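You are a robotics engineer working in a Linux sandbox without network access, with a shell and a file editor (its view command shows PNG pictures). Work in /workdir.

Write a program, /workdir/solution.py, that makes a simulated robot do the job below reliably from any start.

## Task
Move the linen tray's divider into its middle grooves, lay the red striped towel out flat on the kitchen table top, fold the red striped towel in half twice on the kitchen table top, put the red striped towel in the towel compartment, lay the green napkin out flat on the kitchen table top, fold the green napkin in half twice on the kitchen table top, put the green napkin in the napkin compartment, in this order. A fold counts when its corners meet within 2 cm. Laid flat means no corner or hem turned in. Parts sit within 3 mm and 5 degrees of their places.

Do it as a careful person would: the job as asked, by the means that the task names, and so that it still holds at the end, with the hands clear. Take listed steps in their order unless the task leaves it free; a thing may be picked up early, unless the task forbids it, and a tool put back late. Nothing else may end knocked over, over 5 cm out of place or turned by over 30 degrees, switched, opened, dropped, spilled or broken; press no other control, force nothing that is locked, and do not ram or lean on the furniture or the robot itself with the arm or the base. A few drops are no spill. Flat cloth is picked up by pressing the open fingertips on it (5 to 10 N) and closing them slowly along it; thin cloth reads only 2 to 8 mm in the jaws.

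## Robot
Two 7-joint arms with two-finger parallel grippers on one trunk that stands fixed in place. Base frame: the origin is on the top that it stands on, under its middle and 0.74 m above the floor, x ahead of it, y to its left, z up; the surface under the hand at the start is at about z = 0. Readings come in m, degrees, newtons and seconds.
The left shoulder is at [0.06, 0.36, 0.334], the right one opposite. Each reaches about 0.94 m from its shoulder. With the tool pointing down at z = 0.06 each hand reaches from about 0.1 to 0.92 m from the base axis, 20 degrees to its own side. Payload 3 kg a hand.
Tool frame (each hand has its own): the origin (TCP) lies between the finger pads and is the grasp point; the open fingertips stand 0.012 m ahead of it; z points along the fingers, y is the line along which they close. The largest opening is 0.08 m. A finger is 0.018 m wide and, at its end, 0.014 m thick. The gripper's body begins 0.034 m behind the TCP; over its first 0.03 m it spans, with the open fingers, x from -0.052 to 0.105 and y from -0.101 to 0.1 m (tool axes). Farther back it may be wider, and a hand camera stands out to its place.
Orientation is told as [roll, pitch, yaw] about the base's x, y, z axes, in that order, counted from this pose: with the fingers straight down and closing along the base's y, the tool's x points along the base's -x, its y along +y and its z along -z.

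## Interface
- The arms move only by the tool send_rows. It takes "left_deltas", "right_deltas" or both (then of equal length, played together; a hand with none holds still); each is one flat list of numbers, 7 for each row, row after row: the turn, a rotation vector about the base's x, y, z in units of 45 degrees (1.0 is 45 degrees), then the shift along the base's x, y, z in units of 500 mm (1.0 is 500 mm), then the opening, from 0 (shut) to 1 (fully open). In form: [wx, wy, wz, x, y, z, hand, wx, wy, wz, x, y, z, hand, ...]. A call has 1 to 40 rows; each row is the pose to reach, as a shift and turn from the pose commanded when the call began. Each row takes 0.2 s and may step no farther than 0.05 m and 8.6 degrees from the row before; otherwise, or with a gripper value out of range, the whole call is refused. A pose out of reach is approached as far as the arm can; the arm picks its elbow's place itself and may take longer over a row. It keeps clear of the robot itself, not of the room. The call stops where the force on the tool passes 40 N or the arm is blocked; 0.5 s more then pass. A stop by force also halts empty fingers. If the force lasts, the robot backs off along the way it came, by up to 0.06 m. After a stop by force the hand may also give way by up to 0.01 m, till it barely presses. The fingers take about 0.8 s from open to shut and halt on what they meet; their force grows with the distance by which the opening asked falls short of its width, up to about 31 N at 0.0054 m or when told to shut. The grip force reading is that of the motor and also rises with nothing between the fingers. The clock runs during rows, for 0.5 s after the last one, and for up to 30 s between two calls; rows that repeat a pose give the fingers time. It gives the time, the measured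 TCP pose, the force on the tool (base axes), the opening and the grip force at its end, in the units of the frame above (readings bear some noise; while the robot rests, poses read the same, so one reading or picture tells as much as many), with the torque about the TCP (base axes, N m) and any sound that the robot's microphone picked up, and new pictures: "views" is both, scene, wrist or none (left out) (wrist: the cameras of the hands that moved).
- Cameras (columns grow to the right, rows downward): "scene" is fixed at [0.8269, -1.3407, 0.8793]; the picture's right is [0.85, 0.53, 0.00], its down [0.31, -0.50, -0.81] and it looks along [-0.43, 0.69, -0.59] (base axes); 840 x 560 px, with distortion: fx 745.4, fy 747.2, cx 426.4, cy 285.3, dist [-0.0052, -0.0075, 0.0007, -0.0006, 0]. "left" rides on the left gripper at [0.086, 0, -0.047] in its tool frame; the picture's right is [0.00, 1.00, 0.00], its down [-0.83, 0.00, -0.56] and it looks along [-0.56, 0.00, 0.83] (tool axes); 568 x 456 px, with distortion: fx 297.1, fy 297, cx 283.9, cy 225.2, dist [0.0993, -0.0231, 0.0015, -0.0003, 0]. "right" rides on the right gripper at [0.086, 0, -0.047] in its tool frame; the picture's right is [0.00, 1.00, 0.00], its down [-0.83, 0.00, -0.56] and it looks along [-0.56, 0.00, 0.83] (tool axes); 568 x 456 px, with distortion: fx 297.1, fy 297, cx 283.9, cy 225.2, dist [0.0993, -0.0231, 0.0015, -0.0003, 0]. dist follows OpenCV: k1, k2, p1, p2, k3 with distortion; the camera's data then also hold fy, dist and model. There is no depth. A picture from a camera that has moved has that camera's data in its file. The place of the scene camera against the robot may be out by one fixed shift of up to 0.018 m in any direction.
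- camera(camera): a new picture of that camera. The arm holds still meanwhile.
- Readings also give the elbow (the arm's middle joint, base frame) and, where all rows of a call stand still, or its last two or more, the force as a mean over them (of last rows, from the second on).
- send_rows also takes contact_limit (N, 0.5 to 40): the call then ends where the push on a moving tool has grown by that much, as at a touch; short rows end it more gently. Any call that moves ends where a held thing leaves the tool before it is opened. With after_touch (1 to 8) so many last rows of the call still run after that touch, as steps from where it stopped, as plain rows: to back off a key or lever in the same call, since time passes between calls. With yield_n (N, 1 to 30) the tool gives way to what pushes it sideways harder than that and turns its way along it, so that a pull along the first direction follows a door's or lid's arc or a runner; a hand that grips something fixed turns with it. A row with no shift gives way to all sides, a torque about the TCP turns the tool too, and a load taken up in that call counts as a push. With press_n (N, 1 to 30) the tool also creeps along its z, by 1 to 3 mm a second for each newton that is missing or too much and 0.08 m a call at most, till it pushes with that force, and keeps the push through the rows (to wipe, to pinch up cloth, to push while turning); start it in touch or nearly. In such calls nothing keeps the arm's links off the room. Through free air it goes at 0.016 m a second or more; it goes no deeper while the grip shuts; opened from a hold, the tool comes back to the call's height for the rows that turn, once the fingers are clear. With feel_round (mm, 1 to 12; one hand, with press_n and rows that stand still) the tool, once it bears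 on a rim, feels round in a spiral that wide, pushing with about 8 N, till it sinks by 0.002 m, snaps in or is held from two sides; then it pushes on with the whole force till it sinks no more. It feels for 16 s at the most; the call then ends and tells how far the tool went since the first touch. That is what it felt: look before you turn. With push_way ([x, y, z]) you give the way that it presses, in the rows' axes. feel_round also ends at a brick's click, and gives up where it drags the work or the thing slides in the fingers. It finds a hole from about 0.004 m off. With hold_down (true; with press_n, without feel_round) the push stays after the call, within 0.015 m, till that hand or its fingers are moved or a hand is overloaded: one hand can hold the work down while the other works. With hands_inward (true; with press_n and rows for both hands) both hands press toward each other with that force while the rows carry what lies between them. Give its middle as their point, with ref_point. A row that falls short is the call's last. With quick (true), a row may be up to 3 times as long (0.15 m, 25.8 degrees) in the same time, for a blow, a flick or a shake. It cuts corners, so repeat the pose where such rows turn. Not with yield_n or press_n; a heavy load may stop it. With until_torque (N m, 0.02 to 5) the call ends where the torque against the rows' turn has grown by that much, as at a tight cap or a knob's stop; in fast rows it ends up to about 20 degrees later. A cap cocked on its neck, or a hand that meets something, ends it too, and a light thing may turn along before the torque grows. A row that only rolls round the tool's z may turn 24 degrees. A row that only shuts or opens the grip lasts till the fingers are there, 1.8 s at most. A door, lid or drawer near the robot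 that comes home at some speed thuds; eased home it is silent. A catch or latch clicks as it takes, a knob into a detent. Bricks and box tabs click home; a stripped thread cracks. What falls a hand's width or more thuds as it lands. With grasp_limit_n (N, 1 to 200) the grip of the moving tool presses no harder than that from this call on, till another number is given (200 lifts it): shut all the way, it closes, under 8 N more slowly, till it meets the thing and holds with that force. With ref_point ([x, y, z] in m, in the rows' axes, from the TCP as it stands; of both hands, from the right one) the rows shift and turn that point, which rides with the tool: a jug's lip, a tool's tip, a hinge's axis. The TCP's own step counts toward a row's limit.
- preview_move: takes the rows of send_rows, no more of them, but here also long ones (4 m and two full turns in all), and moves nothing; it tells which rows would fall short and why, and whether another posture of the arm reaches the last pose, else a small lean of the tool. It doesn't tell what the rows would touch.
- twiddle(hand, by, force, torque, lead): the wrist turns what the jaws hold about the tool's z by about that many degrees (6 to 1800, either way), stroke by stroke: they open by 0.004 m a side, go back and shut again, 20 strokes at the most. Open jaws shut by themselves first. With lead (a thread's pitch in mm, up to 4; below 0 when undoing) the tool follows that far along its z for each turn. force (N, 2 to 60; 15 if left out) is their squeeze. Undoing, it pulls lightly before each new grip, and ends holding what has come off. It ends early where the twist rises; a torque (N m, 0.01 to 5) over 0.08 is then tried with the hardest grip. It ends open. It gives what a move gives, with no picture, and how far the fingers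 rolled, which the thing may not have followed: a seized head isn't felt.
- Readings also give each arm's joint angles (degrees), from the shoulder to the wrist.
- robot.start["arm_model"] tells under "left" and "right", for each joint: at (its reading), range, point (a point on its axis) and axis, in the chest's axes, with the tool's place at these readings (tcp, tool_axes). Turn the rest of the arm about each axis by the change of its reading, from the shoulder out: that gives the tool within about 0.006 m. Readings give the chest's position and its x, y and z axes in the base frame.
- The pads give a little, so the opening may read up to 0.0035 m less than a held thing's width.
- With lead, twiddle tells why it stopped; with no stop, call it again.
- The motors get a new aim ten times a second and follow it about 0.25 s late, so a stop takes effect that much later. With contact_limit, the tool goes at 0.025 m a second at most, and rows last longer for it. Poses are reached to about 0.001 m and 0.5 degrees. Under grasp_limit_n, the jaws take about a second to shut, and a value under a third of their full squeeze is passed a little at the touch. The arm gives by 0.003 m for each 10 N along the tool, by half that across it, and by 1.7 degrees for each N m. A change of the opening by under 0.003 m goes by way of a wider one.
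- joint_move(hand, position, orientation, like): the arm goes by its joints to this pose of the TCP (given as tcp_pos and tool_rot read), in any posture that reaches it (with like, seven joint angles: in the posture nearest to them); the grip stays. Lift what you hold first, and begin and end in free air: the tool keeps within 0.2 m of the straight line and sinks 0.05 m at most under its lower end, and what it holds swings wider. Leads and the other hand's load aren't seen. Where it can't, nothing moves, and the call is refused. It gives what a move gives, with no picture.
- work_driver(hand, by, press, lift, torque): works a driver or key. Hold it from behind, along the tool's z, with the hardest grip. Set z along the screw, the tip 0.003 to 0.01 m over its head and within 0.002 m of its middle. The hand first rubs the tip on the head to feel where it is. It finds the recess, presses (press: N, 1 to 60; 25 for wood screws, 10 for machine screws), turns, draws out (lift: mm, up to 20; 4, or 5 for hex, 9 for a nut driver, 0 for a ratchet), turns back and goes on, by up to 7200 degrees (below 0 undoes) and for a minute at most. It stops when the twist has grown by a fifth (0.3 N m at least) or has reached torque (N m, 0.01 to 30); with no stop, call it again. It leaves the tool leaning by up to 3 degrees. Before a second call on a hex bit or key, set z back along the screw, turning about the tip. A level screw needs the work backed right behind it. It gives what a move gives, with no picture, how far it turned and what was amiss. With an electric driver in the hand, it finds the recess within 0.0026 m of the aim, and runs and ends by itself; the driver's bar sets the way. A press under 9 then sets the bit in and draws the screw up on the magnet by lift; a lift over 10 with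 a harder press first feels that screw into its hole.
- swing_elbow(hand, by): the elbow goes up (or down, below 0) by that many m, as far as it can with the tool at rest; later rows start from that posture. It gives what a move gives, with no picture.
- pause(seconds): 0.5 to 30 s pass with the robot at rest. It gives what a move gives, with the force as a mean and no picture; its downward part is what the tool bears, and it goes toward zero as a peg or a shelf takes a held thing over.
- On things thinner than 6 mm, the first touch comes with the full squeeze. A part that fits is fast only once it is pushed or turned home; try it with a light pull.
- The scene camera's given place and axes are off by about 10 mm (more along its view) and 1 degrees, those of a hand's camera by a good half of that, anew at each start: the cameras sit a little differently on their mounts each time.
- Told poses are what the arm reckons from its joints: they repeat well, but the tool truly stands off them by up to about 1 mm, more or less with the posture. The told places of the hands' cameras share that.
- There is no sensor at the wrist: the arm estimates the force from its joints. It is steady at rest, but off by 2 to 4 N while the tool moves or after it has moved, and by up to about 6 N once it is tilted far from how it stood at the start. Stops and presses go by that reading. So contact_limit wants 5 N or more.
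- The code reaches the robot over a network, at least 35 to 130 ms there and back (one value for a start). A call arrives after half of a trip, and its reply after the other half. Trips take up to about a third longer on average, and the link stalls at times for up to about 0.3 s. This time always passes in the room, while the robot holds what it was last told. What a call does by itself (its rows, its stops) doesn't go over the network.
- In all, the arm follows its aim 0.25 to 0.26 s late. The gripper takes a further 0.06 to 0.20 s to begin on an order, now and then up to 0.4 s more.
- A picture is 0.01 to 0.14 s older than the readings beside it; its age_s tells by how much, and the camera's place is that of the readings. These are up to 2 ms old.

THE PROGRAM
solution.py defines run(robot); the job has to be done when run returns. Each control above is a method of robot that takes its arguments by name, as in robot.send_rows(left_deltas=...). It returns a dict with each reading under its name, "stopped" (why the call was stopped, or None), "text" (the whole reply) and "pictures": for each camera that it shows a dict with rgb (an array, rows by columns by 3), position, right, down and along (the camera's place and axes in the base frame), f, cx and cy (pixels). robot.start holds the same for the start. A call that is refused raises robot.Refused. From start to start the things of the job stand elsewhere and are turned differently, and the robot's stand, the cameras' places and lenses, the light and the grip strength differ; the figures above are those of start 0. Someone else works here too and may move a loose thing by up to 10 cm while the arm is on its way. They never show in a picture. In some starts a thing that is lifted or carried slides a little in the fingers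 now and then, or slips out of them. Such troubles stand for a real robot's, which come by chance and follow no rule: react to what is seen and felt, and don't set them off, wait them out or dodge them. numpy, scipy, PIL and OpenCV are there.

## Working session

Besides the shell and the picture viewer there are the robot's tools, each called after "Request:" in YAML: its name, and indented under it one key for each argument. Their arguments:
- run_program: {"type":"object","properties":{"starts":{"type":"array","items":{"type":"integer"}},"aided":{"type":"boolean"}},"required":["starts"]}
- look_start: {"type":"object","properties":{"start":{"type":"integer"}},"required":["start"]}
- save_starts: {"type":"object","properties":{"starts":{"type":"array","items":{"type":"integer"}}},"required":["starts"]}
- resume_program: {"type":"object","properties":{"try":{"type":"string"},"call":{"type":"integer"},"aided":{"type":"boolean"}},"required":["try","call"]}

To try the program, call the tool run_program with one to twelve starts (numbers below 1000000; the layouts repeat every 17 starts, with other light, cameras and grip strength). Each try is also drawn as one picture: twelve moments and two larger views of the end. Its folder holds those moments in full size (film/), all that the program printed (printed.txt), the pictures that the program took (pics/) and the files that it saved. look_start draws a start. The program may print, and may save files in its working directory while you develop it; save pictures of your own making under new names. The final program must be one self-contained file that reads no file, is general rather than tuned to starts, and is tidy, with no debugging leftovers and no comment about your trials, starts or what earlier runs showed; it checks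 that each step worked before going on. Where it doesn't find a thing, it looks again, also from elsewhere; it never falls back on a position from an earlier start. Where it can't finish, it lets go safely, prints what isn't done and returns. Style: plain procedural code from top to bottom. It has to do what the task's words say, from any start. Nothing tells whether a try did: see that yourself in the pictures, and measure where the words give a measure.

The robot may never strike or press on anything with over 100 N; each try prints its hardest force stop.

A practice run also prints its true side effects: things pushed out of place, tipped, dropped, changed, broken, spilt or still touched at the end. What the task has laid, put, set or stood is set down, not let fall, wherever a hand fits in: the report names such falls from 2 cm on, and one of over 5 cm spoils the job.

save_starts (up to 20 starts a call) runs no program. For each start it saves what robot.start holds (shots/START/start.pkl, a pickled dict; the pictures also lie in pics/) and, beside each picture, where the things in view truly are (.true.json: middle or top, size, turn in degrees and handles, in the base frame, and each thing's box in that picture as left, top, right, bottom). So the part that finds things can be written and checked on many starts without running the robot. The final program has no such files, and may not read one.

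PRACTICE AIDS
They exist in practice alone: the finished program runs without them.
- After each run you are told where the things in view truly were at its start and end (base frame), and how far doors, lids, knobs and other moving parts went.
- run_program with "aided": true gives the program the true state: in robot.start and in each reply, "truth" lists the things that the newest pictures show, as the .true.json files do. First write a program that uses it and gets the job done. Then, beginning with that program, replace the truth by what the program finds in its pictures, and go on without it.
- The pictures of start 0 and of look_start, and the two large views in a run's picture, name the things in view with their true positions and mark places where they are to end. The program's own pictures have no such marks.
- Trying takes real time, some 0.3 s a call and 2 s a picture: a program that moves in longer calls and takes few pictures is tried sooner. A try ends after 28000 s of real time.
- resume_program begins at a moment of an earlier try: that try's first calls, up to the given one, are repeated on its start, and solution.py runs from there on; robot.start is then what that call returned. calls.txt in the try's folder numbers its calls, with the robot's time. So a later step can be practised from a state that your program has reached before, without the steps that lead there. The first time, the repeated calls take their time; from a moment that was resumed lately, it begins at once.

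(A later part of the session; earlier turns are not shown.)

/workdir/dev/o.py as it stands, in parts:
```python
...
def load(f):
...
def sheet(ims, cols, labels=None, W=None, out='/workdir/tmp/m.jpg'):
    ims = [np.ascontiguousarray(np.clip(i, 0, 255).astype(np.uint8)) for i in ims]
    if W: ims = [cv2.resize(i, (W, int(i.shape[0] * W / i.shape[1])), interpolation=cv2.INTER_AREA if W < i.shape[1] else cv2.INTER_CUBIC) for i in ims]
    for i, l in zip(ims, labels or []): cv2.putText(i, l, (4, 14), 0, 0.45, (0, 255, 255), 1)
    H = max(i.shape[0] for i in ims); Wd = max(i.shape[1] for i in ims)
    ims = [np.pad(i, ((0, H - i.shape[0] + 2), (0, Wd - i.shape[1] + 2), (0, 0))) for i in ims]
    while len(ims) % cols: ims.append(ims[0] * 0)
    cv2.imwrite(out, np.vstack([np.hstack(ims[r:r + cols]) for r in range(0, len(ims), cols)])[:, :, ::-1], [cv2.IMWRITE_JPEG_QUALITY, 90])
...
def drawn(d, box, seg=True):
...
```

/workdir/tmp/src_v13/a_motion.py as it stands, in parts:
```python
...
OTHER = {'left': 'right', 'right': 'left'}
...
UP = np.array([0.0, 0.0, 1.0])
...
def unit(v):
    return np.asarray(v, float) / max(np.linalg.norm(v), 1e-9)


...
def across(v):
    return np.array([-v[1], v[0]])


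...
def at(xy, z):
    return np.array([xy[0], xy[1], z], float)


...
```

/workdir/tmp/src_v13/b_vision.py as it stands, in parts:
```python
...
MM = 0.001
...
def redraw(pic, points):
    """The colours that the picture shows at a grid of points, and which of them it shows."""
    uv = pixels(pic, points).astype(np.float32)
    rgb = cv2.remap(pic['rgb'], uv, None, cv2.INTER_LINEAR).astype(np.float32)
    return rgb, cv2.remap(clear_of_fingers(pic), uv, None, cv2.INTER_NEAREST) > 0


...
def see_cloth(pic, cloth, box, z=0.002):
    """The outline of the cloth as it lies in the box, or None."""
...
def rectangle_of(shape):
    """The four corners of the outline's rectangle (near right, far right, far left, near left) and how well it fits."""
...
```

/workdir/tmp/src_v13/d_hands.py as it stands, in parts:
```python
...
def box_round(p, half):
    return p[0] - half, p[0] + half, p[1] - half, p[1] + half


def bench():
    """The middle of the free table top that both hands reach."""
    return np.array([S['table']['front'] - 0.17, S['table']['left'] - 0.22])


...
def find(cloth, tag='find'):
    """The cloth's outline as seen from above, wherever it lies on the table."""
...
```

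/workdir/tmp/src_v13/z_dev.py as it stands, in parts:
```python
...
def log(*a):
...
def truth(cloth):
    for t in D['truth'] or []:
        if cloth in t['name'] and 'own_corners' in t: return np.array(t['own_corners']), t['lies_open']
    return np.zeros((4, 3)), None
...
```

```bash
cd /workdir/dev; cat l.py | head -20; python3 l.py 026 1,2 'SEAT|lowered|LEFT|left the|TROUBLE|div grip' 210 | head -20; python3 l.py 026 5,11 'PLOW|CARRY|PUT|STOWED' 330 ; python3 l.py 026 5,11,9 'PINCH|REGRIP|TWO|ZIP' 130 | tail -50
```

```text
import re,sys
# usage: l.py run starts(comma) include-regex [width]
run=sys.argv[1]; inc=sys.argv[3]; W=int(sys.argv[4]) if len(sys.argv)>4 else 220
for k in sys.argv[2].split(','):
    t=open(f'/workdir/runs/{int(run):03d}_start{k}/log.txt').read()
    t=re.sub(r'\n(?!\[\d+s )',' ',t); t=re.sub(r'\s{2,}',' ',t); t=t.replace('np.float64','').replace('array','').replace(', ',',').replace(' ,',',').replace('0.','.')
    print('==',k)
    for l in t.split('\n'):
        if re.search(inc,l): print(re.sub(r'^\[\d+s ','[',l)[:W])
== 1
[24.9 c17] div grip L [.243,-.098,.06] [0,0,-89] F[0,0,0] w.0057 g41 q[49,22,16,137,-16,21,-9] [-.1,.1,-89.9] -9.1965
[27.1 c19] !! stopped in row 1 (left hand): the held thing left the tool; the commanded pose is now the measured one [] L [.244,-.097,.12] [0,0,-90] F[0,1,-1] w.0 g31 q[45,13,21,138,-10,28,-14]
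[27.1 c19] TROUBLE stopped in row 1 (left hand): the held thing left the tool; the commanded pose is now the measured one
[36.8 c27] div grip L [.243,-.098,.06] [0,0,-90] F[0,1,0] w.0057 g41 q[47,23,17,137,-19,21,-8] [.2,.0,-9.3] -9.2378
[42.5 c30] lowered .1006 L [.354,-.099,.1] [0,0,-90] F[-1,1,0] w.0057 g41 q[39,22,16,128,-12,30,-24]
[44.8 c31] lowered .0586 L [.354,-.099,.059] [0,0,-90] F[-1,0,1] w.0057 g41 q[41,28,14,127,-15,26,-21]
[44.8 c31] SEAT 0 0 0 yes
[172.2 c90] TROUBLE out of reach L [.457,.568,.419] [0,-28,-89] F[0,0,0] w.078 g0 q[-35,-10,-2,116,21,91,-130] R [.239,.187,.215] [0,0,49] F[0,-1,0] w.003 g41 q[28,18,44,119,-16,48,34] [660s 174.8 c92] !! out o
[177.0 c94] TROUBLE in set_down out of reach L [.46,.64,.3] [0,0,-60] F[0,1,-1] w.078 g0 q[-37,-7,2,132,0,55,-95] R [.24,.187,.215] [0,0,49] F[0,0,0] w.003 g41 q[44,14,28,119,-9,47,28]
[18.4 c98] TROUBLE in set_down out of reach L [.46,.64,.3] [0,0,-60] F[0,1,0] w.078 g0 q[-37,-8,3,133,0,55,-95] R [.24,.187,.215] [0,0,49] F[0,0,0] w.003 g41 q[44,14,28,119,-9,47,28]
[183.8 c102] TROUBLE in set_down out of reach L [.46,.64,.3] [0,0,-60] F[0,0,-1] w.078 g0 q[-37,-8,2,132,0,55,-95] R [.24,.187,.215] [0,0,49] F[0,-1,0] w.003 g42 q[44,14,28,119,-9,47,28]
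[427.5 c221] TROUBLE the napkin does not hang freely L [.458,.569,.419] [0,-27,-90] F[0,0,0] w.08 g0 q[-41,-10,3,116,22,91,-131] R [.358,.269,.05] [0,0,99] F[0,-1,0] w.0021 g41 q[39,53,30,88,-33,47,-16] [1703s 
== 2
[22.6 c17] div grip L [.243,-.098,.06] [0,0,-89] F[-1,0,0] w.0058 g41 q[51,22,14,137,-16,21,-9] [.4,.0,-89.6] -89.7517
[24.7 c19] !! stopped in row 2 (left hand): the held thing left the tool; the commanded pose is now the measured one [] L [.244,-.098,.121] [0,0,-89] F[0,0,0] w.0 g31 q[47,13,20,138,-8,28,-15]
[24.7 c19] TROUBLE stopped in row 2 (left hand): the held thing left the tool; the commanded pose is now the measured one
[34.1 c27] div grip L [.244,-.096,.06] [0,0,-90] F[0,0,0] w.0058 g42 q[48,22,16,137,-17,21,-9] [.0,.2,-9.0] -89.8068
[39.4 c30] lowered .1007 L [.354,-.096,.101] [0,0,-89] F[-2,1,1] w.0058 g41 q[40,22,15,128,-11,30,-24]
[41.7 c31] lowered .0587 L [.353,-.096,.06] [0,0,-89] F[-1,-1,2] w.0058 g41 q[42,27,13,127,-14,26,-22]
== 5
[587.6 c311] PLOW .0023 .0057 [[.612,.165,.001],[.608,.165,.001],[.603,.159,.001],[.592,.158,.008]]
[594.8 c314] CARRY L [.371,.003,.271] [0,-13,-90] F[1,0,0] w.0023 g39 q[36,-12,11,144,19,38,-57] R [.371,-.122,.269] [0,-14,90] F[0,0,0] w.0031 g44 q[37,-25,-3,157,15,42,-67] [[.374,-.134,.108],[.372,-.137,.109],[.359,-.142,.11],[.415,-.131,.146]]
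[599.9 c316] PUT L [.195,.002,.046] [7,-19,-90] F[-1,0,0] w.0023 g38 q[71,21,-2,165,0,-28,-18] R [.196,-.122,.046] [7,3,90] F[1,0,0] w.0031 g44 q[46,5,15,171,19,11,-47] [[.323,-.157,.008],[.321,-.16,.007],[.319,-.164,.007],[.299,-.163,.017]]
[607.6 c321] STOWED [[[.323,-.157,.008],[.321,-.16,.007],[.319,-.164,.007],[.3,-.163,.017]],.27]
== 11
[375.5 c196] PLOW .0024 .0027 [[.618,.173,.006],[.623,.179,.003],[.613,.175,.003],[.613,.174,.002]]
[103.6 c53] PINCH ok L [.513,.367,.016] [0,0,-67] F[1,-1,7] w.0017 g23 q[15,26,-11,142,24,12,-86]
[129.3 c67] PINCH ok R [.435,.289,.014] [0,0,107] F[1,2,7] w.0027 g35 q[34,71,40,67,-46,57,-28]
[162.9 c84] PINCH ok R [.44,.22,.014] [0,0,99] F[-1,0,6] w.002 g26 q[24,62,40,86,-48,49,-17]
[207.1 c103] PINCH ok R [.549,.16,.014] [0,0,84] F[-1,1,8] w.0024 g29 q[53,55,-7,82,9,42,-43]
[207.1 c103] PINCH ok L [.575,.43,.014] [0,0,-95] F[0,-1,6] w.002 g34 q[-8,31,0,130,0,18,-102]
[273.9 c142] PINCH ok R [.289,.313,.015] [0,-8,0] F[0,1,6] w.002 g32 q[86,55,-16,85,9,38,69]
[273.9 c142] PINCH ok L [.582,.312,.015] [0,-7,180] F[1,-2,8] w.002 g29 q[17,33,-11,124,14,31,-185]
[275.8 c143] REGRIP L [.58,.312,.017] [0,-8,-179] F[1,0,0] w.002 g40 q[18,33,-11,124,13,31,-184]
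[275.8 c143] REGRIP R [.289,.312,.017] [0,-7,0] F[0,1,0] w.002 g40 q[86,54,-16,86,9,38,69]
[311.5 c162] PINCH ok L [.45,.32,.016] [0,-16,-89] F[-1,-2,9] w.0031 g24 q[36,24,-26,146,76,27,-150]
[314.6 c163] REGRIP L [.449,.319,.018] [0,-16,-90] F[0,-1,0] w.0024 g32 q[37,24,-26,147,75,27,-149]
[33.5 c167] ZIP .0085 [[.597,.176,.002],[.6,.182,.001],[.302,.178,.001],[.304,.177,.001]]
[332.9 c170] TWO .0034 .0024 [[.596,.174,.002],[.598,.18,.001],[.303,.176,.001],[.304,.175,.001]]
[373.4 c194] PINCH ok R [.475,.183,.017] [0,-14,91] F[-2,1,8] w.0031 g40 q[46,47,6,101,13,21,-53]
[373.4 c194] PINCH ok L [.471,.309,.016] [0,-14,-87] F[-1,-3,8] w.0027 g40 q[26,24,-15,144,67,21,-140]
[375.5 c195] REGRIP L [.47,.308,.019] [0,-13,-87] F[0,-1,-1] w.0024 g31 q[26,23,-15,145,67,21,-139]
[375.5 c195] REGRIP R [.474,.182,.02] [0,-13,92] F[0,0,1] w.0027 g40 q[46,47,6,101,12,22,-53]
[401.5 c210] PINCH ok R [.473,.3,.017] [0,-8,1] F[0,2,6] w.0037 g34 q[58,65,0,62,-11,47,65]
[438.7 c227] PINCH ok L [.457,.27,.019] [0,0,-18] F[1,0,7] w.002 g35 q[6,21,4,151,-10,6,2]
[476.7 c245] PINCH ok R [.375,.319,.015] [0,0,65] F[0,0,7] w.0031 g40 q[53,62,16,69,-19,49,8]
[521.1 c264] PINCH ok L [.418,.233,.015] [0,0,-2] F[1,0,6] w.0031 g35 q[3,21,8,154,-35,5,43]
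[546.8 c278] PINCH ok R [.455,.362,.017] [0,-21,45] F[0,1,8] w.0034 g30 q[54,70,11,60,-28,31,32]
[601.7 c303] PINCH ok R [.434,.204,.014] [0,0,-162] F[0,0,6] w.002 g40 q[50,49,6,94,-7,37,-136]
== 9
[56.4 c34] PINCH ok R [.525,-.868,.012] [0,0,111] F[-1,0,8] w.0139 g24 q[-58,52,12,90,-15,39,-150]
[9.0 c49] PINCH ok L [.486,.276,.014] [0,0,-74] F[-1,0,9] w.0024 g18 q[20,24,-6,146,15,9,-74]
[127.0 c66] PINCH ok R [.506,.288,.015] [0,-12,104] F[-2,3,9] w.0022 g23 q[-103,-74,140,59,59,55,-75]
[169.6 c85] PINCH ok R [.544,.201,.013] [0,0,95] F[-1,2,7] w.0125 g21 q[37,61,17,72,-19,49,-36]
[171.8 c86] PINCH ok L [.52,.476,.014] [0,0,-85] F[0,0,7] w.0022 g23 q[-11,27,-2,139,4,12,-102]
[241.2 c125] PINCH ok R [.29,.316,.014] [0,-8,0] F[0,1,8] w.0022 g20 q[71,54,1,84,-13,39,82]
[241.2 c125] PINCH ok L [.584,.316,.015] [0,-7,-179] F[-2,0,9] w.0022 g19 q[8,33,-3,124,5,30,-179]
[243.2 c126] REGRIP L [.582,.316,.016] [0,-8,-179] F[0,0,-1] w.0022 g22 q[8,32,-3,124,4,31,-178]
[243.2 c126] REGRIP R [.29,.314,.016] [0,-8,0] F[0,2,-1] w.0022 g23 q[71,53,1,85,-13,39,82]
[283.3 c146] PINCH ok R [.314,.196,.015] [0,-8,0] F[-1,3,8] w.0024 g23 q[60,40,4,112,-26,25,87]
[283.3 c146] PINCH ok L [.58,.196,.015] [0,-9,179] F[0,0,8] w.012 g19 q[14,35,2,119,2,34,-165]
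[343.9 c177] PINCH ok R [.416,.176,.013] [0,0,-178] F[0,3,6] w.0022 g23 q[43,45,13,102,-17,33,-113]
[378.3 c192] PINCH ok L [.486,.297,.014] [0,0,-64] F[-1,0,11] w.0029 g18 q[-11,25,13,145,-32,10,-32]
[411.3 c209] PINCH ok R [.486,.252,.013] [0,0,95] F[-2,2,8] w.011 g21 q[50,61,6,70,-7,48,-36]
[455.9 c229] PINCH ok R [.543,.246,.014] [0,-9,112] F[-1,2,7] w.0024 g22 q[46,65,6,63,3,47,-66]
[455.9 c229] PINCH ok L [.437,.498,.014] [0,0,-67] F[0,0,1] w.0022 g23 q[-10,22,-5,151,21,6,-103]
[526.3 c268] PINCH ok R [.29,.316,.014] [0,-8,0] F[-1,0,9] w.0022 g21 q[82,54,-11,85,3,38,73]
[526.3 c268] PINCH ok L [.583,.313,.015] [0,-7,179] F[1,0,6] w.0022 g16 q[16,33,-10,124,13,31,-185]
[528.3 c269] REGRIP L [.581,.313,.016] [0,-8,-179] F[0,0,-1] w.0019 g23 q[17,33,-11,123,13,32,-184]
[528.3 c269] REGRIP R [.29,.314,.015] [0,-8,0] F[0,1,0] w.0022 g23 q[82,54,-12,85,3,39,73]
[566.8 c289] PINCH ok L [.45,.321,.016] [0,-16,-89] F[0,0,9] w.0026 g23 q[37,25,-28,146,76,28,-150]
[568.9 c290] REGRIP L [.449,.321,.017] [0,-16,-89] F[0,0,-3] w.0029 g19 q[38,24,-28,146,75,28,-150]
[574.6 c294] ZIP .0072 [[.596,.174,.004],[.302,.182,.014],[.288,.19,.004],[.608,.189,.001]]
[577.2 c297] TWO .0019 .0029 [[.596,.174,.004],[.305,.179,.013],[.288,.19,.005],[.608,.189,.001]]
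[60.8 c310] PINCH ok R [.337,.201,.014] [0,-9,0] F[0,2,8] w.0115 g21 q[77,42,-12,110,0,24,68]
[60.8 c310] PINCH ok L [.58,.2,.015] [0,-8,-179] F[0,0,8] w.0118 g21 q[22,35,-5,119,10,34,-170]
```

```bash
cd /workdir/dev; R=../runs; ls $R/026_start5/*.pkl | tail -14 | xargs -n1 basename | tr '\n' ' '; echo; python3 o.py raw 4 480 $(ls $R/026_start5/*_{two,plow,carry,put}.pkl) $(ls $R/026_start11/*_{ridge,two,plow}.pkl) $(ls $R/026_start9/*_{ridge,two}.pkl) $(ls $R/026_start0/*_{plow,carry}.pkl) $(ls $R/026_start5/*tray.pkl | tail -1)
```

```text
s059_left_hover.pkl s060_right_ridge.pkl s061_right_two.pkl s062_right_hung.pkl s063_left_hung.pkl s064_left_laid.pkl s065_left_find.pkl s066_left_tray.pkl s067_right_hover.pkl s068_left_hover.pkl s069_left_plow.pkl s070_left_carry.pkl s071_left_put.pkl s072_left_tray.pkl 
```

View /workdir/tmp/m.jpg

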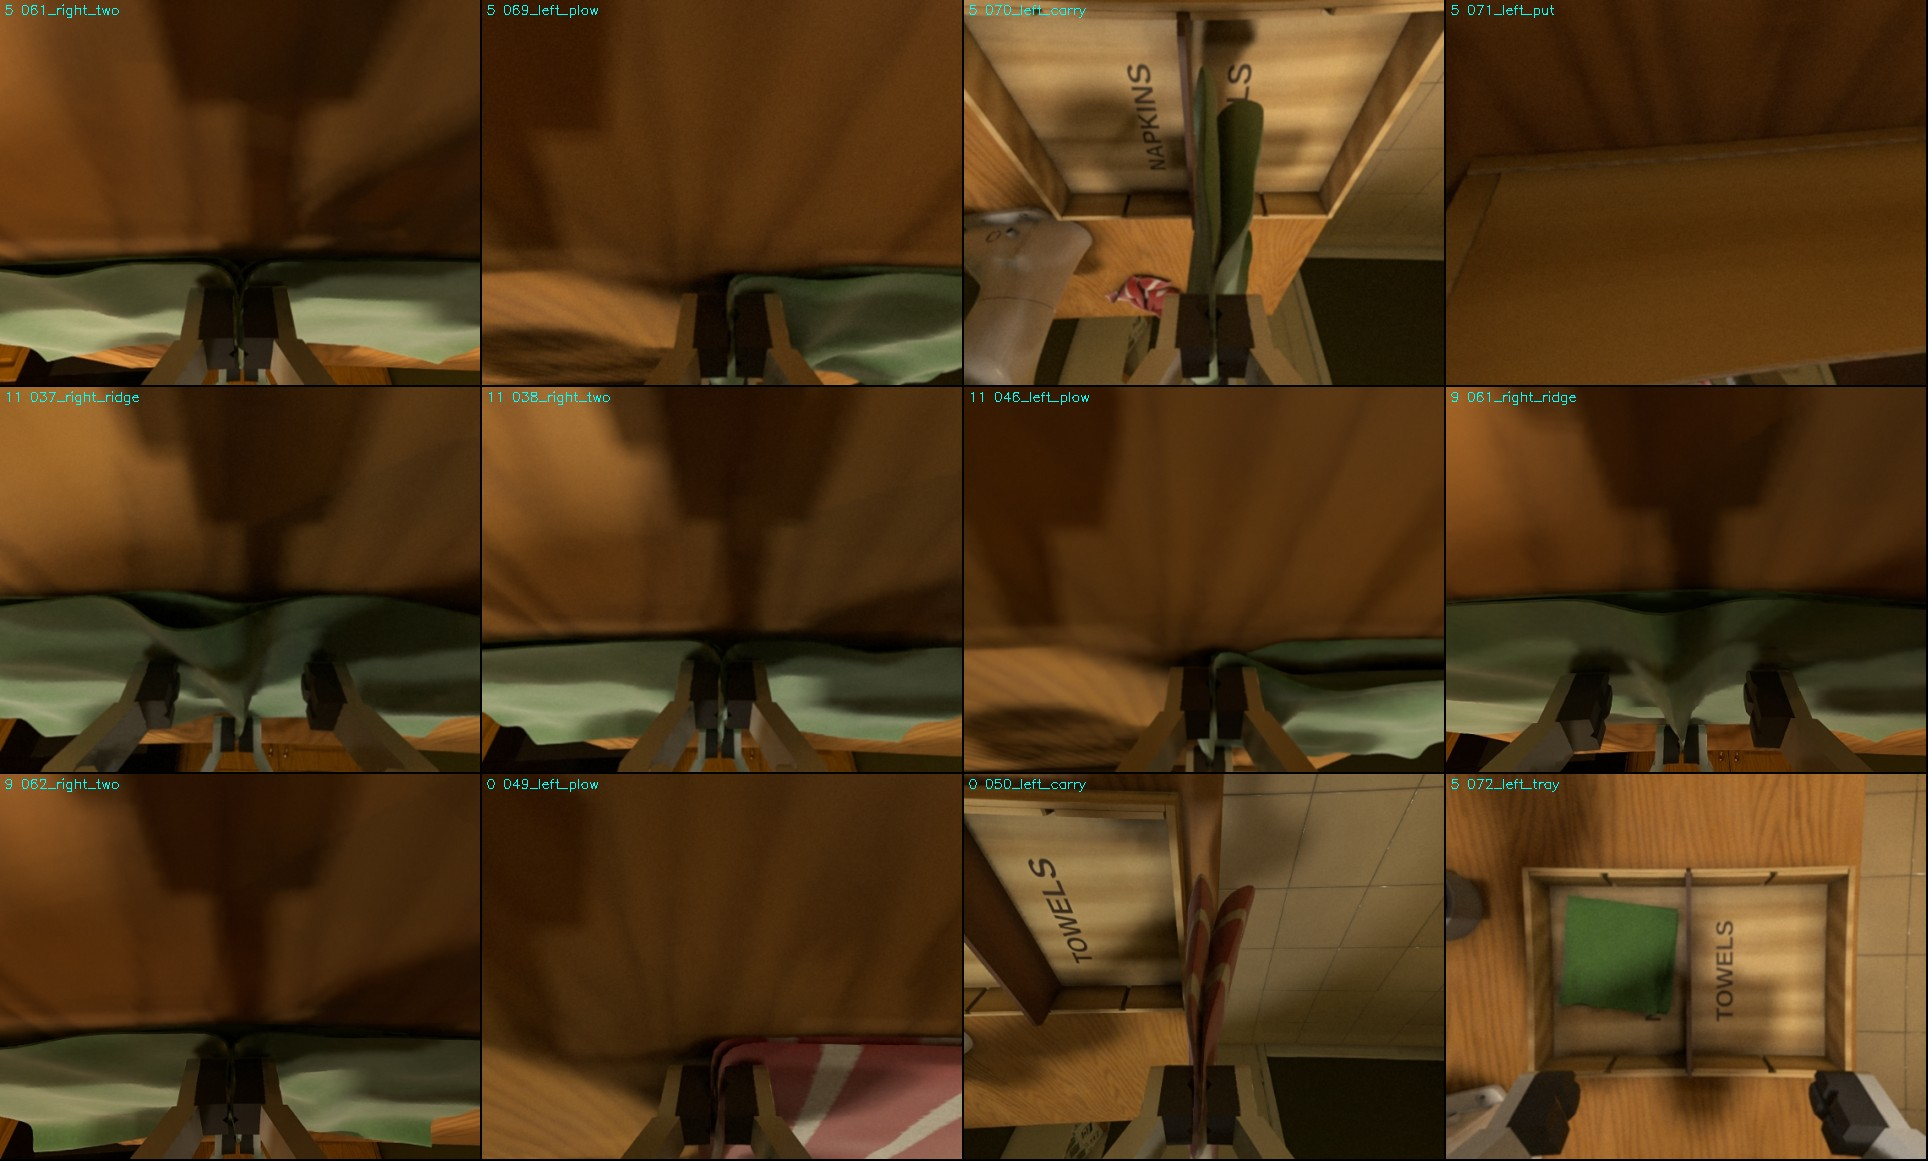

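```bash
cd /workdir/dev; cat > p1.py <<'EOF'
import re,sys,numpy as np
for run in sys.argv[1].split(','):
  for k in range(12):
    try: t=open(f'/workdir/runs/{int(run):03d}_start{k}/log.txt').read()
    except: continue
    t=re.sub(r'\n(?!\[\d+s )',' ',t); L=[l.split('] ',1)[1] for l in t.split('\n') if '] ' in l]
    def arr(s): return np.array(eval(re.findall(r'\[\[[^\[\]]*\], \[[^\[\]]*\], \[[^\[\]]*\], \[[^\[\]]*\]\]',s)[-1]))
    ws=lambda l:' '.join(f'{a}{float(b)*1000:.1f}' for a,b in re.findall(r'\b([LR]) \[.*? w(\S+)',l))
    for i,l in enumerate(L):
        if l.startswith('TWO'): two=l.split(' ')[1:3]
        if l.startswith('PLOW'):
            print(run,k,'two',two,'|',' '.join(x[:3]+ws(x) for x in L[i-6:i] if x[:5] in('PINCH','REGRI','RESHU')),end=' | ')
            for x in L[i+1:i+6]:
                if x.startswith('CARRY'): a=arr(x); print('carry',ws(x),np.round(a[:,[0,2]]*1000).astype(int).tolist(),end=' ')
                if x.startswith('PUT'): a=arr(x); print('put',ws(x),np.round(a[:,0]*1000).astype(int).tolist(),end=' ')
            print()
EOF
python3 p1.py 23,26; python3 l.py 026 0,2,4,5,6,8,9,10,11 '\] (TWO|ZIP)' 30 | tr '\n' ' '
```

```text
23 3 two ['0.0034', '0.0022'] | PINR3.1 PINL2.5 | 
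23 6 two ['0.005', '0.0039'] | RESR6.2 PINR6.2 RESL3.9 PINL3.9 | carry L3.9 R5.9 [[602, 108], [597, 119], [573, 109], [611, 113]] put L3.9 R5.9 [532, 519, 525, 531] 
23 7 two ['0.0034', '0.0025'] | PINR3.2 RESL2.5 PINL2.5 | carry L2.3 R3.2 [[377, 109], [385, 109], [357, 109], [377, 106]] put L2.3 R3.2 [321, 327, 318, 321] 
23 8 two ['0.0049', '0.0035'] | RESR5.9 PINR5.9 RESL4.6 PINL4.6 | carry L4.6 R5.6 [[584, 108], [593, 108], [599, 114], [575, 110]] put L4.6 R5.6 [529, 532, 530, 523] 
23 9 two ['0.0038', '0.0026'] | PINR4.3 PINL3.6 | carry L2.9 R4.1 [[379, 104], [379, 124], [364, 107], [371, 110]] put L2.9 R4.1 [315, 300, 307, 310] 
23 10 two ['0.005', '0.0042'] | RESR6.4 PINR6.4 RESL4.2 PINL4.2 | carry L4.0 R6.0 [[580, 108], [600, 110], [589, 141], [561, 111]] put L4.0 R6.0 [525, 527, 506, 519] 
26 0 two ['0.0053', '0.004'] | RESR7.3 PINR7.3 PINL6.1 REGL4.6 REGR6.9 | carry L4.6 R6.7 [[586, 112], [599, 112], [602, 116], [580, 114]] put L4.6 R6.7 [529, 532, 531, 523] 
26 2 two ['0.005', '0.0032'] | RESR6.5 PINR6.5 PINL4.3 REGL4.3 REGR5.4 | carry L4.3 R5.4 [[569, 111], [598, 115], [599, 111], [593, 112]] put L4.3 R5.4 [526, 532, 531, 528] 
26 4 two ['0.0051', '0.0043'] | PINR7.0 RESL4.7 PINL4.7 REGL5.1 REGR7.4 | carry L5.1 R7.0 [[586, 108], [594, 108], [595, 115], [568, 114]] put L5.1 R7.0 [528, 533, 531, 521] 
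26 5 two ['0.0029', '0.0026'] | RESR4.2 PINR4.2 RESL2.3 PINL2.3 REGL2.3 REGR5.7 | carry L2.3 R3.1 [[374, 108], [372, 109], [359, 110], [415, 146]] put L2.3 R3.1 [323, 321, 319, 299] 
26 6 two ['0.0053', '0.0036'] | RESR6.7 PINR6.7 RESL4.5 PINL4.5 REGL3.9 REGR7.0 | carry L3.9 R7.0 [[595, 111], [597, 112], [604, 117], [570, 115]] put L3.9 R7.0 [531, 533, 533, 525] 
26 10 two ['0.0048', '0.004'] | RESL6.2 RESL4.2 PINL4.2 RESL4.8 REGL4.8 REGR7.6 | carry L4.8 R7.6 [[584, 112], [596, 114], [599, 115], [566, 120]] put L4.8 R7.6 [529, 531, 533, 521] 
26 11 two ['0.0034', '0.0024'] | RESR3.1 PINR3.1 PINL2.7 REGL2.4 REGR2.7 | 
== 0 [347.9 c182] ZIP .0083 [[.303, [352.3 c185] TWO .0053 .004 [[ == 2 [434.7 c226] ZIP .0079 [[.302, [438.5 c229] TWO .005 .0032 [[ == 4 [302.3 c162] ZIP .0074 [[.301, [306.2 c165] TWO .0051 .0043 [ == 5 [54.2 c282] ZIP .0068 [[.594,. [542.8 c285] TWO .0029 .0026 [ == 6 [339.1 c170] ZIP .0081 [[.295, [342.9 c173] TWO .0053 .0036 [ == 8 [287.2 c141] ZIP .0073 [[.585, [291.1 c144] TWO .0 .0024 [[.5 [592.4 c299] ZIP .0066 [[.3,.1 [596.4 c302] TWO .0053 .0049 [ == 9 [574.6 c294] ZIP .0072 [[.596, [577.2 c297] TWO .0019 .0029 [ == 10 [243.7 c131] ZIP .0076 [[.293, [247.3 c134] TWO .0048 .004 [[ == 11 [33.5 c167] ZIP .0085 [[.597,. [332.9 c170] TWO .0034 .0024 [ 
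```

```bash
cd /workdir/dev; R=../runs; cat > h1.py <<'EOF'
import sys,glob,o
from o import *
ims=[];labs=[]
for a in sys.argv[1:]:
    run,k,lo,hi=map(int,a.split(':'))
    for f in sorted(glob.glob(f'/workdir/runs/{run:03d}_start{k}/s*.pkl')):
        if not f.endswith(('rough.pkl','trail.pkl')): continue
        d=load(f); c=d['now']['clock']
        if not lo<c<hi: continue
        if f.endswith('rough.pkl'):
            pic=d['pic']; top=np.array(d['now'][OTHER[d['hand']]+'_tcp_pos']); sd=at(across(unit(top[:2]-pic['position'][:2])),0)
            z,of=np.meshgrid(np.arange(top[2]+0.02,top[2]-0.46,-MM),np.arange(-0.13,0.13,MM),indexing='ij')
            im=np.ascontiguousarray(redraw(pic,at(top,0)+of[...,None]*sd+z[...,None]*UP)[0].astype(np.uint8))
            for p in truth('napkin')[0]: cv2.circle(im,(int(((p-at(top,0))@sd+0.13)/MM),int((top[2]+0.02-p[2])/MM)),4,(255,0,255),-1)
        else:
            im=drawn(d,(0.33,0.59,0.05,0.53)).transpose(1,0,2)
        ims.append(np.clip(im*1.3,0,255)); labs.append(f"{k} {c:.0f}s")
sheet(ims,10,labs,190)
EOF
python3 h1.py 26:1:190:600 26:11:390:580
```

```text
(no output)
```

View /workdir/tmp/m.jpg

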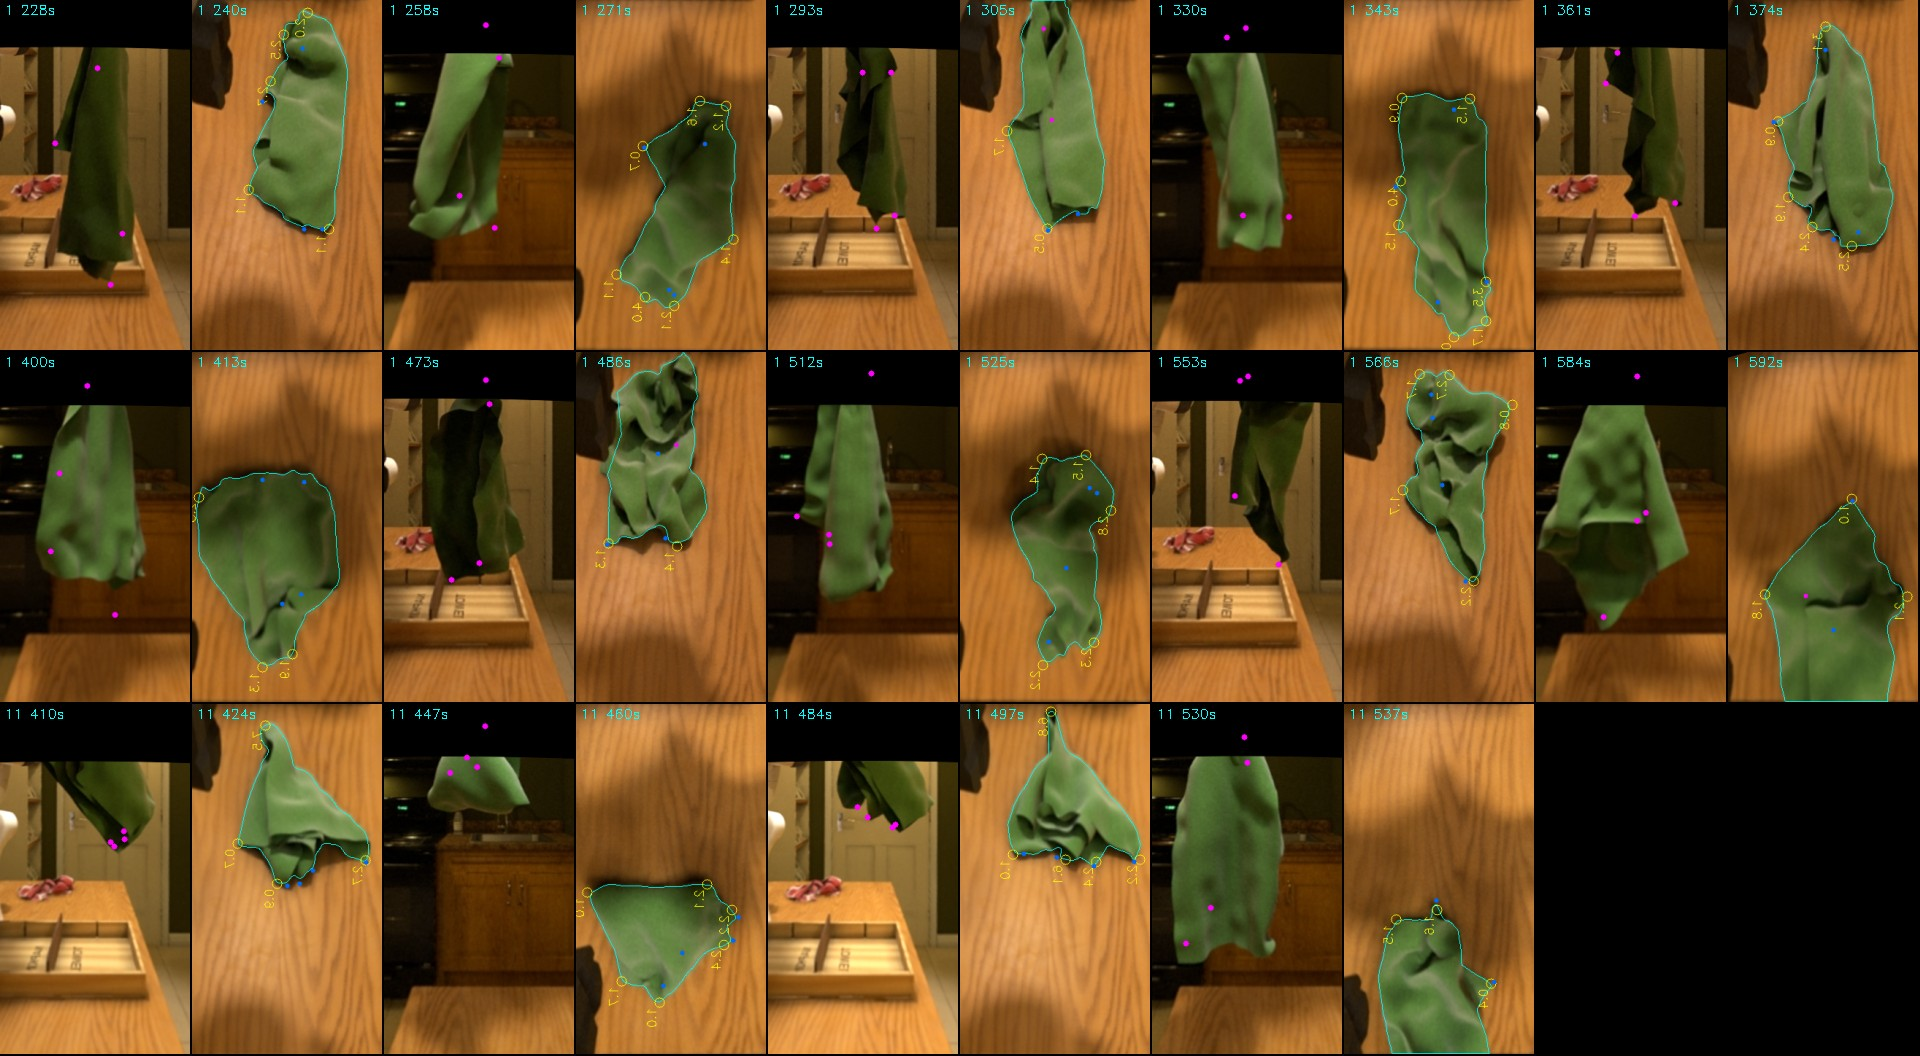

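```bash
cd /workdir/dev; cat > c1.py <<'EOF'
import re,sys,numpy as np
run=int(sys.argv[1])
for k in range(12):
    try: t=open(f'/workdir/runs/{run:03d}_start{k}/log.txt').read()
    except: continue
    t=re.sub(r'\n(?!\[\d+s )',' ',t); L=[l for l in t.split('\n') if '] ' in l]
    def arr(s): return np.array(eval(re.findall(r'\[\[[^\[\]]*\], \[[^\[\]]*\], \[[^\[\]]*\], \[[^\[\]]*\]\]',s)[-1]))
    def srt(a): m=a[:,:2].mean(0); return a[np.argsort(np.arctan2(a[:,1]-m[1],a[:,0]-m[0]))]
    f=lambda a:' '.join('(%d %d %d)'%tuple(np.round(p*1000)) for p in srt(a))
    for i,l in enumerate(L):
        b=l.split('] ',1)[1]
        if b.startswith('STATE') and b.split(' ')[-1]!='None' and float(b.split(' ')[-1])>0.945 and 'RECT' in L[i-1]:
            m=re.search(r'\]\] (\[[^\]]*\]) (\S+) (\S+) (\S+) (\S+)',L[i-1])
            print(k,l.split(' ')[1],b[6:],'miss',np.round(np.array(eval(m.group(1)))*1000).astype(int),'stray %d len %d dep %d'%tuple(1000*float(m.group(j)) for j in (2,3,4)),f(arr(L[i-1])))
        if b.startswith('SMOOTH'): print('      smooth'+' '*44,f(arr(l)))
EOF
python3 c1.py 26; cat > v1.py <<'EOF'
import sys,glob,o
from o import *
ims=[];labs=[]
for a in sys.argv[3:]:
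    run,k,t=map(int,a.split(':'))
    fs=sorted(glob.glob(f'/workdir/runs/{run:03d}_start{k}/s*find.pkl')); cs=[pickle.load(open(f,'rb'))['now']['clock'] for f in fs]
    d=load(fs[int(np.argmin(np.abs(np.array(cs)-t)))]); ims.append(np.clip(drawn(d,(0.24,0.65,0.07,0.55),False)*1.2,0,255)); labs.append(a)
sheet(ims,int(sys.argv[1]),labs,int(sys.argv[2]))
EOF
python3 v1.py 4 480 26:3:536 26:3:592 26:5:307 26:5:367 26:7:357 26:7:411 26:7:466 26:9:209 26:9:262 26:9:547 26:10:583 26:8:201
```

```text
0 264.8 0 0 1 1.0 miss [0 5 4 4] stray 3 len 430 dep 316 (284 81 8) (597 69 1) (606 500 1) (292 507 2)
      smooth                                             (283 81 6) (596 69 1) (609 500 1) (297 511 2)
2 352.5 0 0 4 1.0 miss [ 0  5  4 10] stray 6 len 429 dep 316 (286 86 5) (602 91 1) (597 521 1) (289 501 12)
      smooth                                             (287 84 4) (602 91 1) (598 521 1) (284 504 9)
3 536.9 None 0 1 0.98 miss [22  3  3  7] stray 16 len 320 dep 322 (279 178 3) (594 142 1) (602 465 1) (281 474 1)
3 592.2 None 0 2 0.98 miss [18  3  2  5] stray 13 len 320 dep 325 (287 171 2) (604 158 1) (598 482 1) (275 475 1)
4 212.7 0 0 2 1.0 miss [6 4 4 2] stray 4 len 431 dep 316 (288 96 16) (601 81 1) (598 513 1) (283 512 6)
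      smooth                                             (284 88 11) (601 81 1) (599 513 1) (282 512 6)
5 307.1 None 0 1 0.99 miss [ 2  6  4 17] stray 14 len 317 dep 323 (272 156 1) (597 162 1) (601 481 1) (285 463 3)
5 367.2 None 0 2 0.99 miss [15  4  5  5] stray 12 len 317 dep 322 (286 166 5) (597 153 1) (594 474 2) (275 480 1)
5 466.1 0 0 4 1.0 miss [3 8 6 6] stray 8 len 320 dep 323 (276 152 7) (589 159 9) (596 474 1) (272 474 1)
      smooth                                             (276 152 7) (597 157 3) (598 474 1) (273 474 1)
6 253.2 0 0 0 0.99 miss [1 6 4 3] stray 7 len 431 dep 314 (267 80 9) (581 76 4) (582 507 1) (268 511 4)
      smooth                                             (266 80 7) (581 76 4) (582 507 1) (268 511 3)
7 357.9 None 0 1 0.99 miss [10  4 14  4] stray 11 len 321 dep 324 (287 161 15) (603 155 1) (596 465 1) (274 474 1)
7 411.0 0 0 2 0.99 miss [8 4 7 9] stray 6 len 319 dep 322 (281 146 1) (596 158 2) (599 470 1) (280 467 1)
      smooth                                             (281 146 1) (597 157 1) (599 473 1) (276 470 1)
8 201.7 0 0 0 0.97 miss [ 0  9  5 10] stray 8 len 423 dep 315 (270 97 6) (585 94 1) (575 524 1) (282 508 10)
      smooth                                             (270 98 5) (585 94 1) (575 524 1) (270 514 1)
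8 510.0 0 0 1 1.0 miss [1 4 4 9] stray 5 len 431 dep 317 (288 78 12) (597 85 12) (595 514 12) (292 498 14)
      smooth                                             (288 79 12) (598 85 10) (596 516 9) (287 503 12)
9 209.2 0 0 1 1.0 miss [3 2 4 3] stray 2 len 320 dep 324 (273 156 1) (601 155 1) (602 476 1) (276 478 1)
      smooth                                             (273 156 1) (600 155 1) (602 476 1) (276 478 1)
9 494.3 0 0 1 0.99 miss [1 4 3 2] stray 3 len 317 dep 322 (281 159 19) (597 153 5) (598 472 5) (276 473 13)
      smooth                                             (277 157 12) (597 151 2) (598 472 5) (274 475 5)
10 167.6 0 0 1 0.97 miss [4 8 8 6] stray 11 len 426 dep 310 (269 96 19) (574 80 2) (565 511 1) (262 510 7)
      smooth                                             (263 94 16) (573 79 2) (566 511 1) (258 514 1)
10 583.0 0 0 0 0.95 miss [1 5 4 5] stray 6 len 316 dep 317 (270 154 19) (577 152 13) (574 478 5) (274 467 17)
11 244.2 0 0 1 0.99 miss [7 5 5 7] stray 5 len 316 dep 322 (279 165 1) (596 153 1) (601 472 1) (278 475 1)
      smooth                                             (273 161 1) (596 152 1) (600 472 1) (279 479 1)
```

View /workdir/tmp/m.jpg

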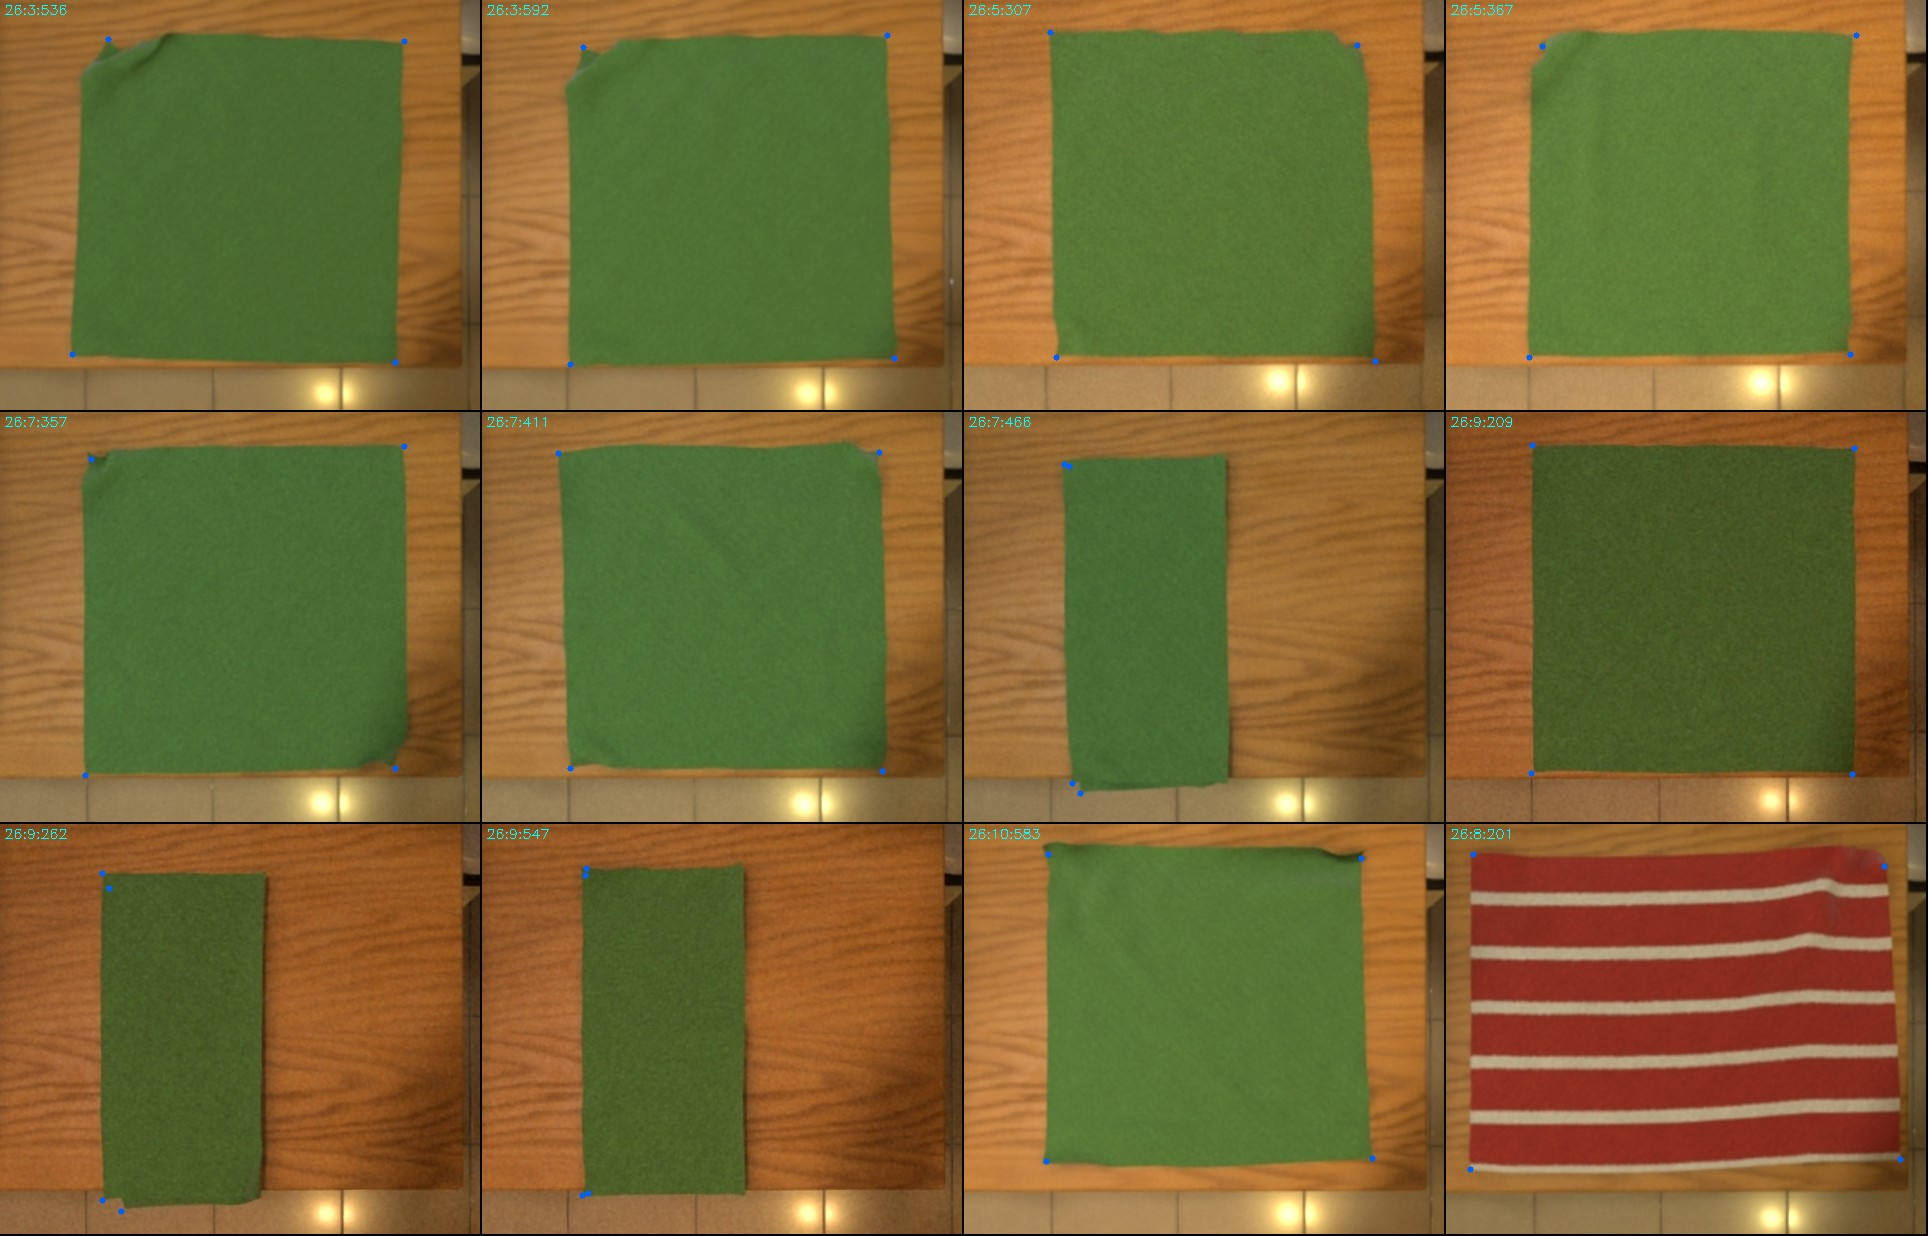

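```bash
cd /workdir/dev; cat > p2.py <<'EOF'
import sys,glob,o
from o import *
ims=[];labs=[]
for run,k in [(23,3),(23,7),(23,9),(26,5),(26,11),(23,6),(23,8),(23,10),(26,0),(26,2),(26,4),(26,6),(26,10)]:
    fs=sorted(glob.glob(f'/workdir/runs/{run:03d}_start{k}/s*.pkl')); i=[j for j,f in enumerate(fs) if f.endswith('plow.pkl')][0]
    cl='napkin' if k%2 else 'towel'
    d=load([f for f in fs[:i] if f.endswith('find.pkl')][-1]); q=rectangle_of(see_cloth(d['pic'],cl,box_round(bench(),0.33)))['quad']; a=truth(cl)[0]
    d=load(fs[i-1]); h=[d['now'][x+'_tcp_pos'][0] for x in('right','left')]
    hv=load(fs[i-2])
    d=load(fs[i]); b=truth(cl)[0]; p=[d['now'][x+'_tcp_pos'] for x in('right','left')]
    r=lambda v:np.round(np.array(v)*1000).astype(int).tolist()
    print(run,k,cl,'nose',r(q[[0,3],0]),'hover',r(h),'grip',r([p[0][0],p[1][0]]),'z',r([p[0][2],p[1][2]]),'before',r(a[:,0]),'z',r(a[:,2]),'moved',r(b[:,0]-a[:,0]))
    if run==26 or k in(9,10): ims.append(np.clip(hv['pic']['rgb'][150:,100:470]*1.3,0,255)); labs.append(f'{run} {k} '+fs[i-2][-15:])
sheet(ims,5,labs,380)
EOF
python3 p2.py
```

```text
23 3 napkin nose [454, 446] hover [464, 458] grip [483, 478] z [17, 16] before [608, 615, 616, 614] z [1, 7, 9, 14] moved [6, 6, 6, 0]
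23 7 napkin nose [449, 442] hover [460, 455] grip [479, 474] z [17, 16] before [612, 614, 607, 614] z [3, 9, 1, 2] moved [7, 6, 7, 6]
23 9 napkin nose [452, 448] hover [463, 460] grip [481, 478] z [16, 16] before [612, 612, 603, 606] z [4, 7, 1, 1] moved [2, -3, 1, 1]
26 5 napkin nose [441, 439] hover [452, 451] grip [470, 469] z [20, 18] before [603, 599, 594, 599] z [1, 1, 1, 12] moved [9, 9, 9, -7]
26 11 napkin nose [445, 439] hover [456, 452] grip [474, 470] z [20, 19] before [605, 607, 597, 598] z [5, 3, 3, 2] moved [13, 16, 16, 15]
23 6 towel nose [452, 448] hover [464, 460] grip [482, 479] z [17, 16] before [613, 597, 603, 611] z [18, 12, 1, 22] moved [8, 9, 8, 7]
23 8 towel nose [448, 444] hover [459, 456] grip [478, 474] z [18, 16] before [601, 606, 604, 594] z [4, 5, 6, 1] moved [11, 11, 9, 11]
23 10 towel nose [451, 447] hover [463, 459] grip [481, 479] z [18, 16] before [608, 614, 610, 603] z [2, 5, 5, 1] moved [5, 2, -15, 5]
26 0 towel nose [445, 440] hover [457, 453] grip [474, 471] z [20, 19] before [596, 604, 602, 590] z [3, 6, 8, 1] moved [11, 11, 10, 11]
26 2 towel nose [444, 444] hover [456, 456] grip [474, 474] z [20, 18] before [589, 604, 603, 600] z [1, 12, 10, 7] moved [11, 7, 11, 11]
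26 4 towel nose [440, 443] hover [452, 454] grip [470, 472] z [20, 19] before [596, 603, 602, 592] z [5, 7, 9, 1] moved [7, 6, 6, 6]
26 6 towel nose [445, 446] hover [456, 458] grip [474, 476] z [18, 19] before [597, 606, 603, 593] z [3, 3, 9, 1] moved [10, 10, 9, 10]
26 10 towel nose [446, 446] hover [459, 458] grip [475, 475] z [20, 19] before [593, 604, 603, 588] z [2, 3, 7, 1] moved [12, 11, 10, 10]
```

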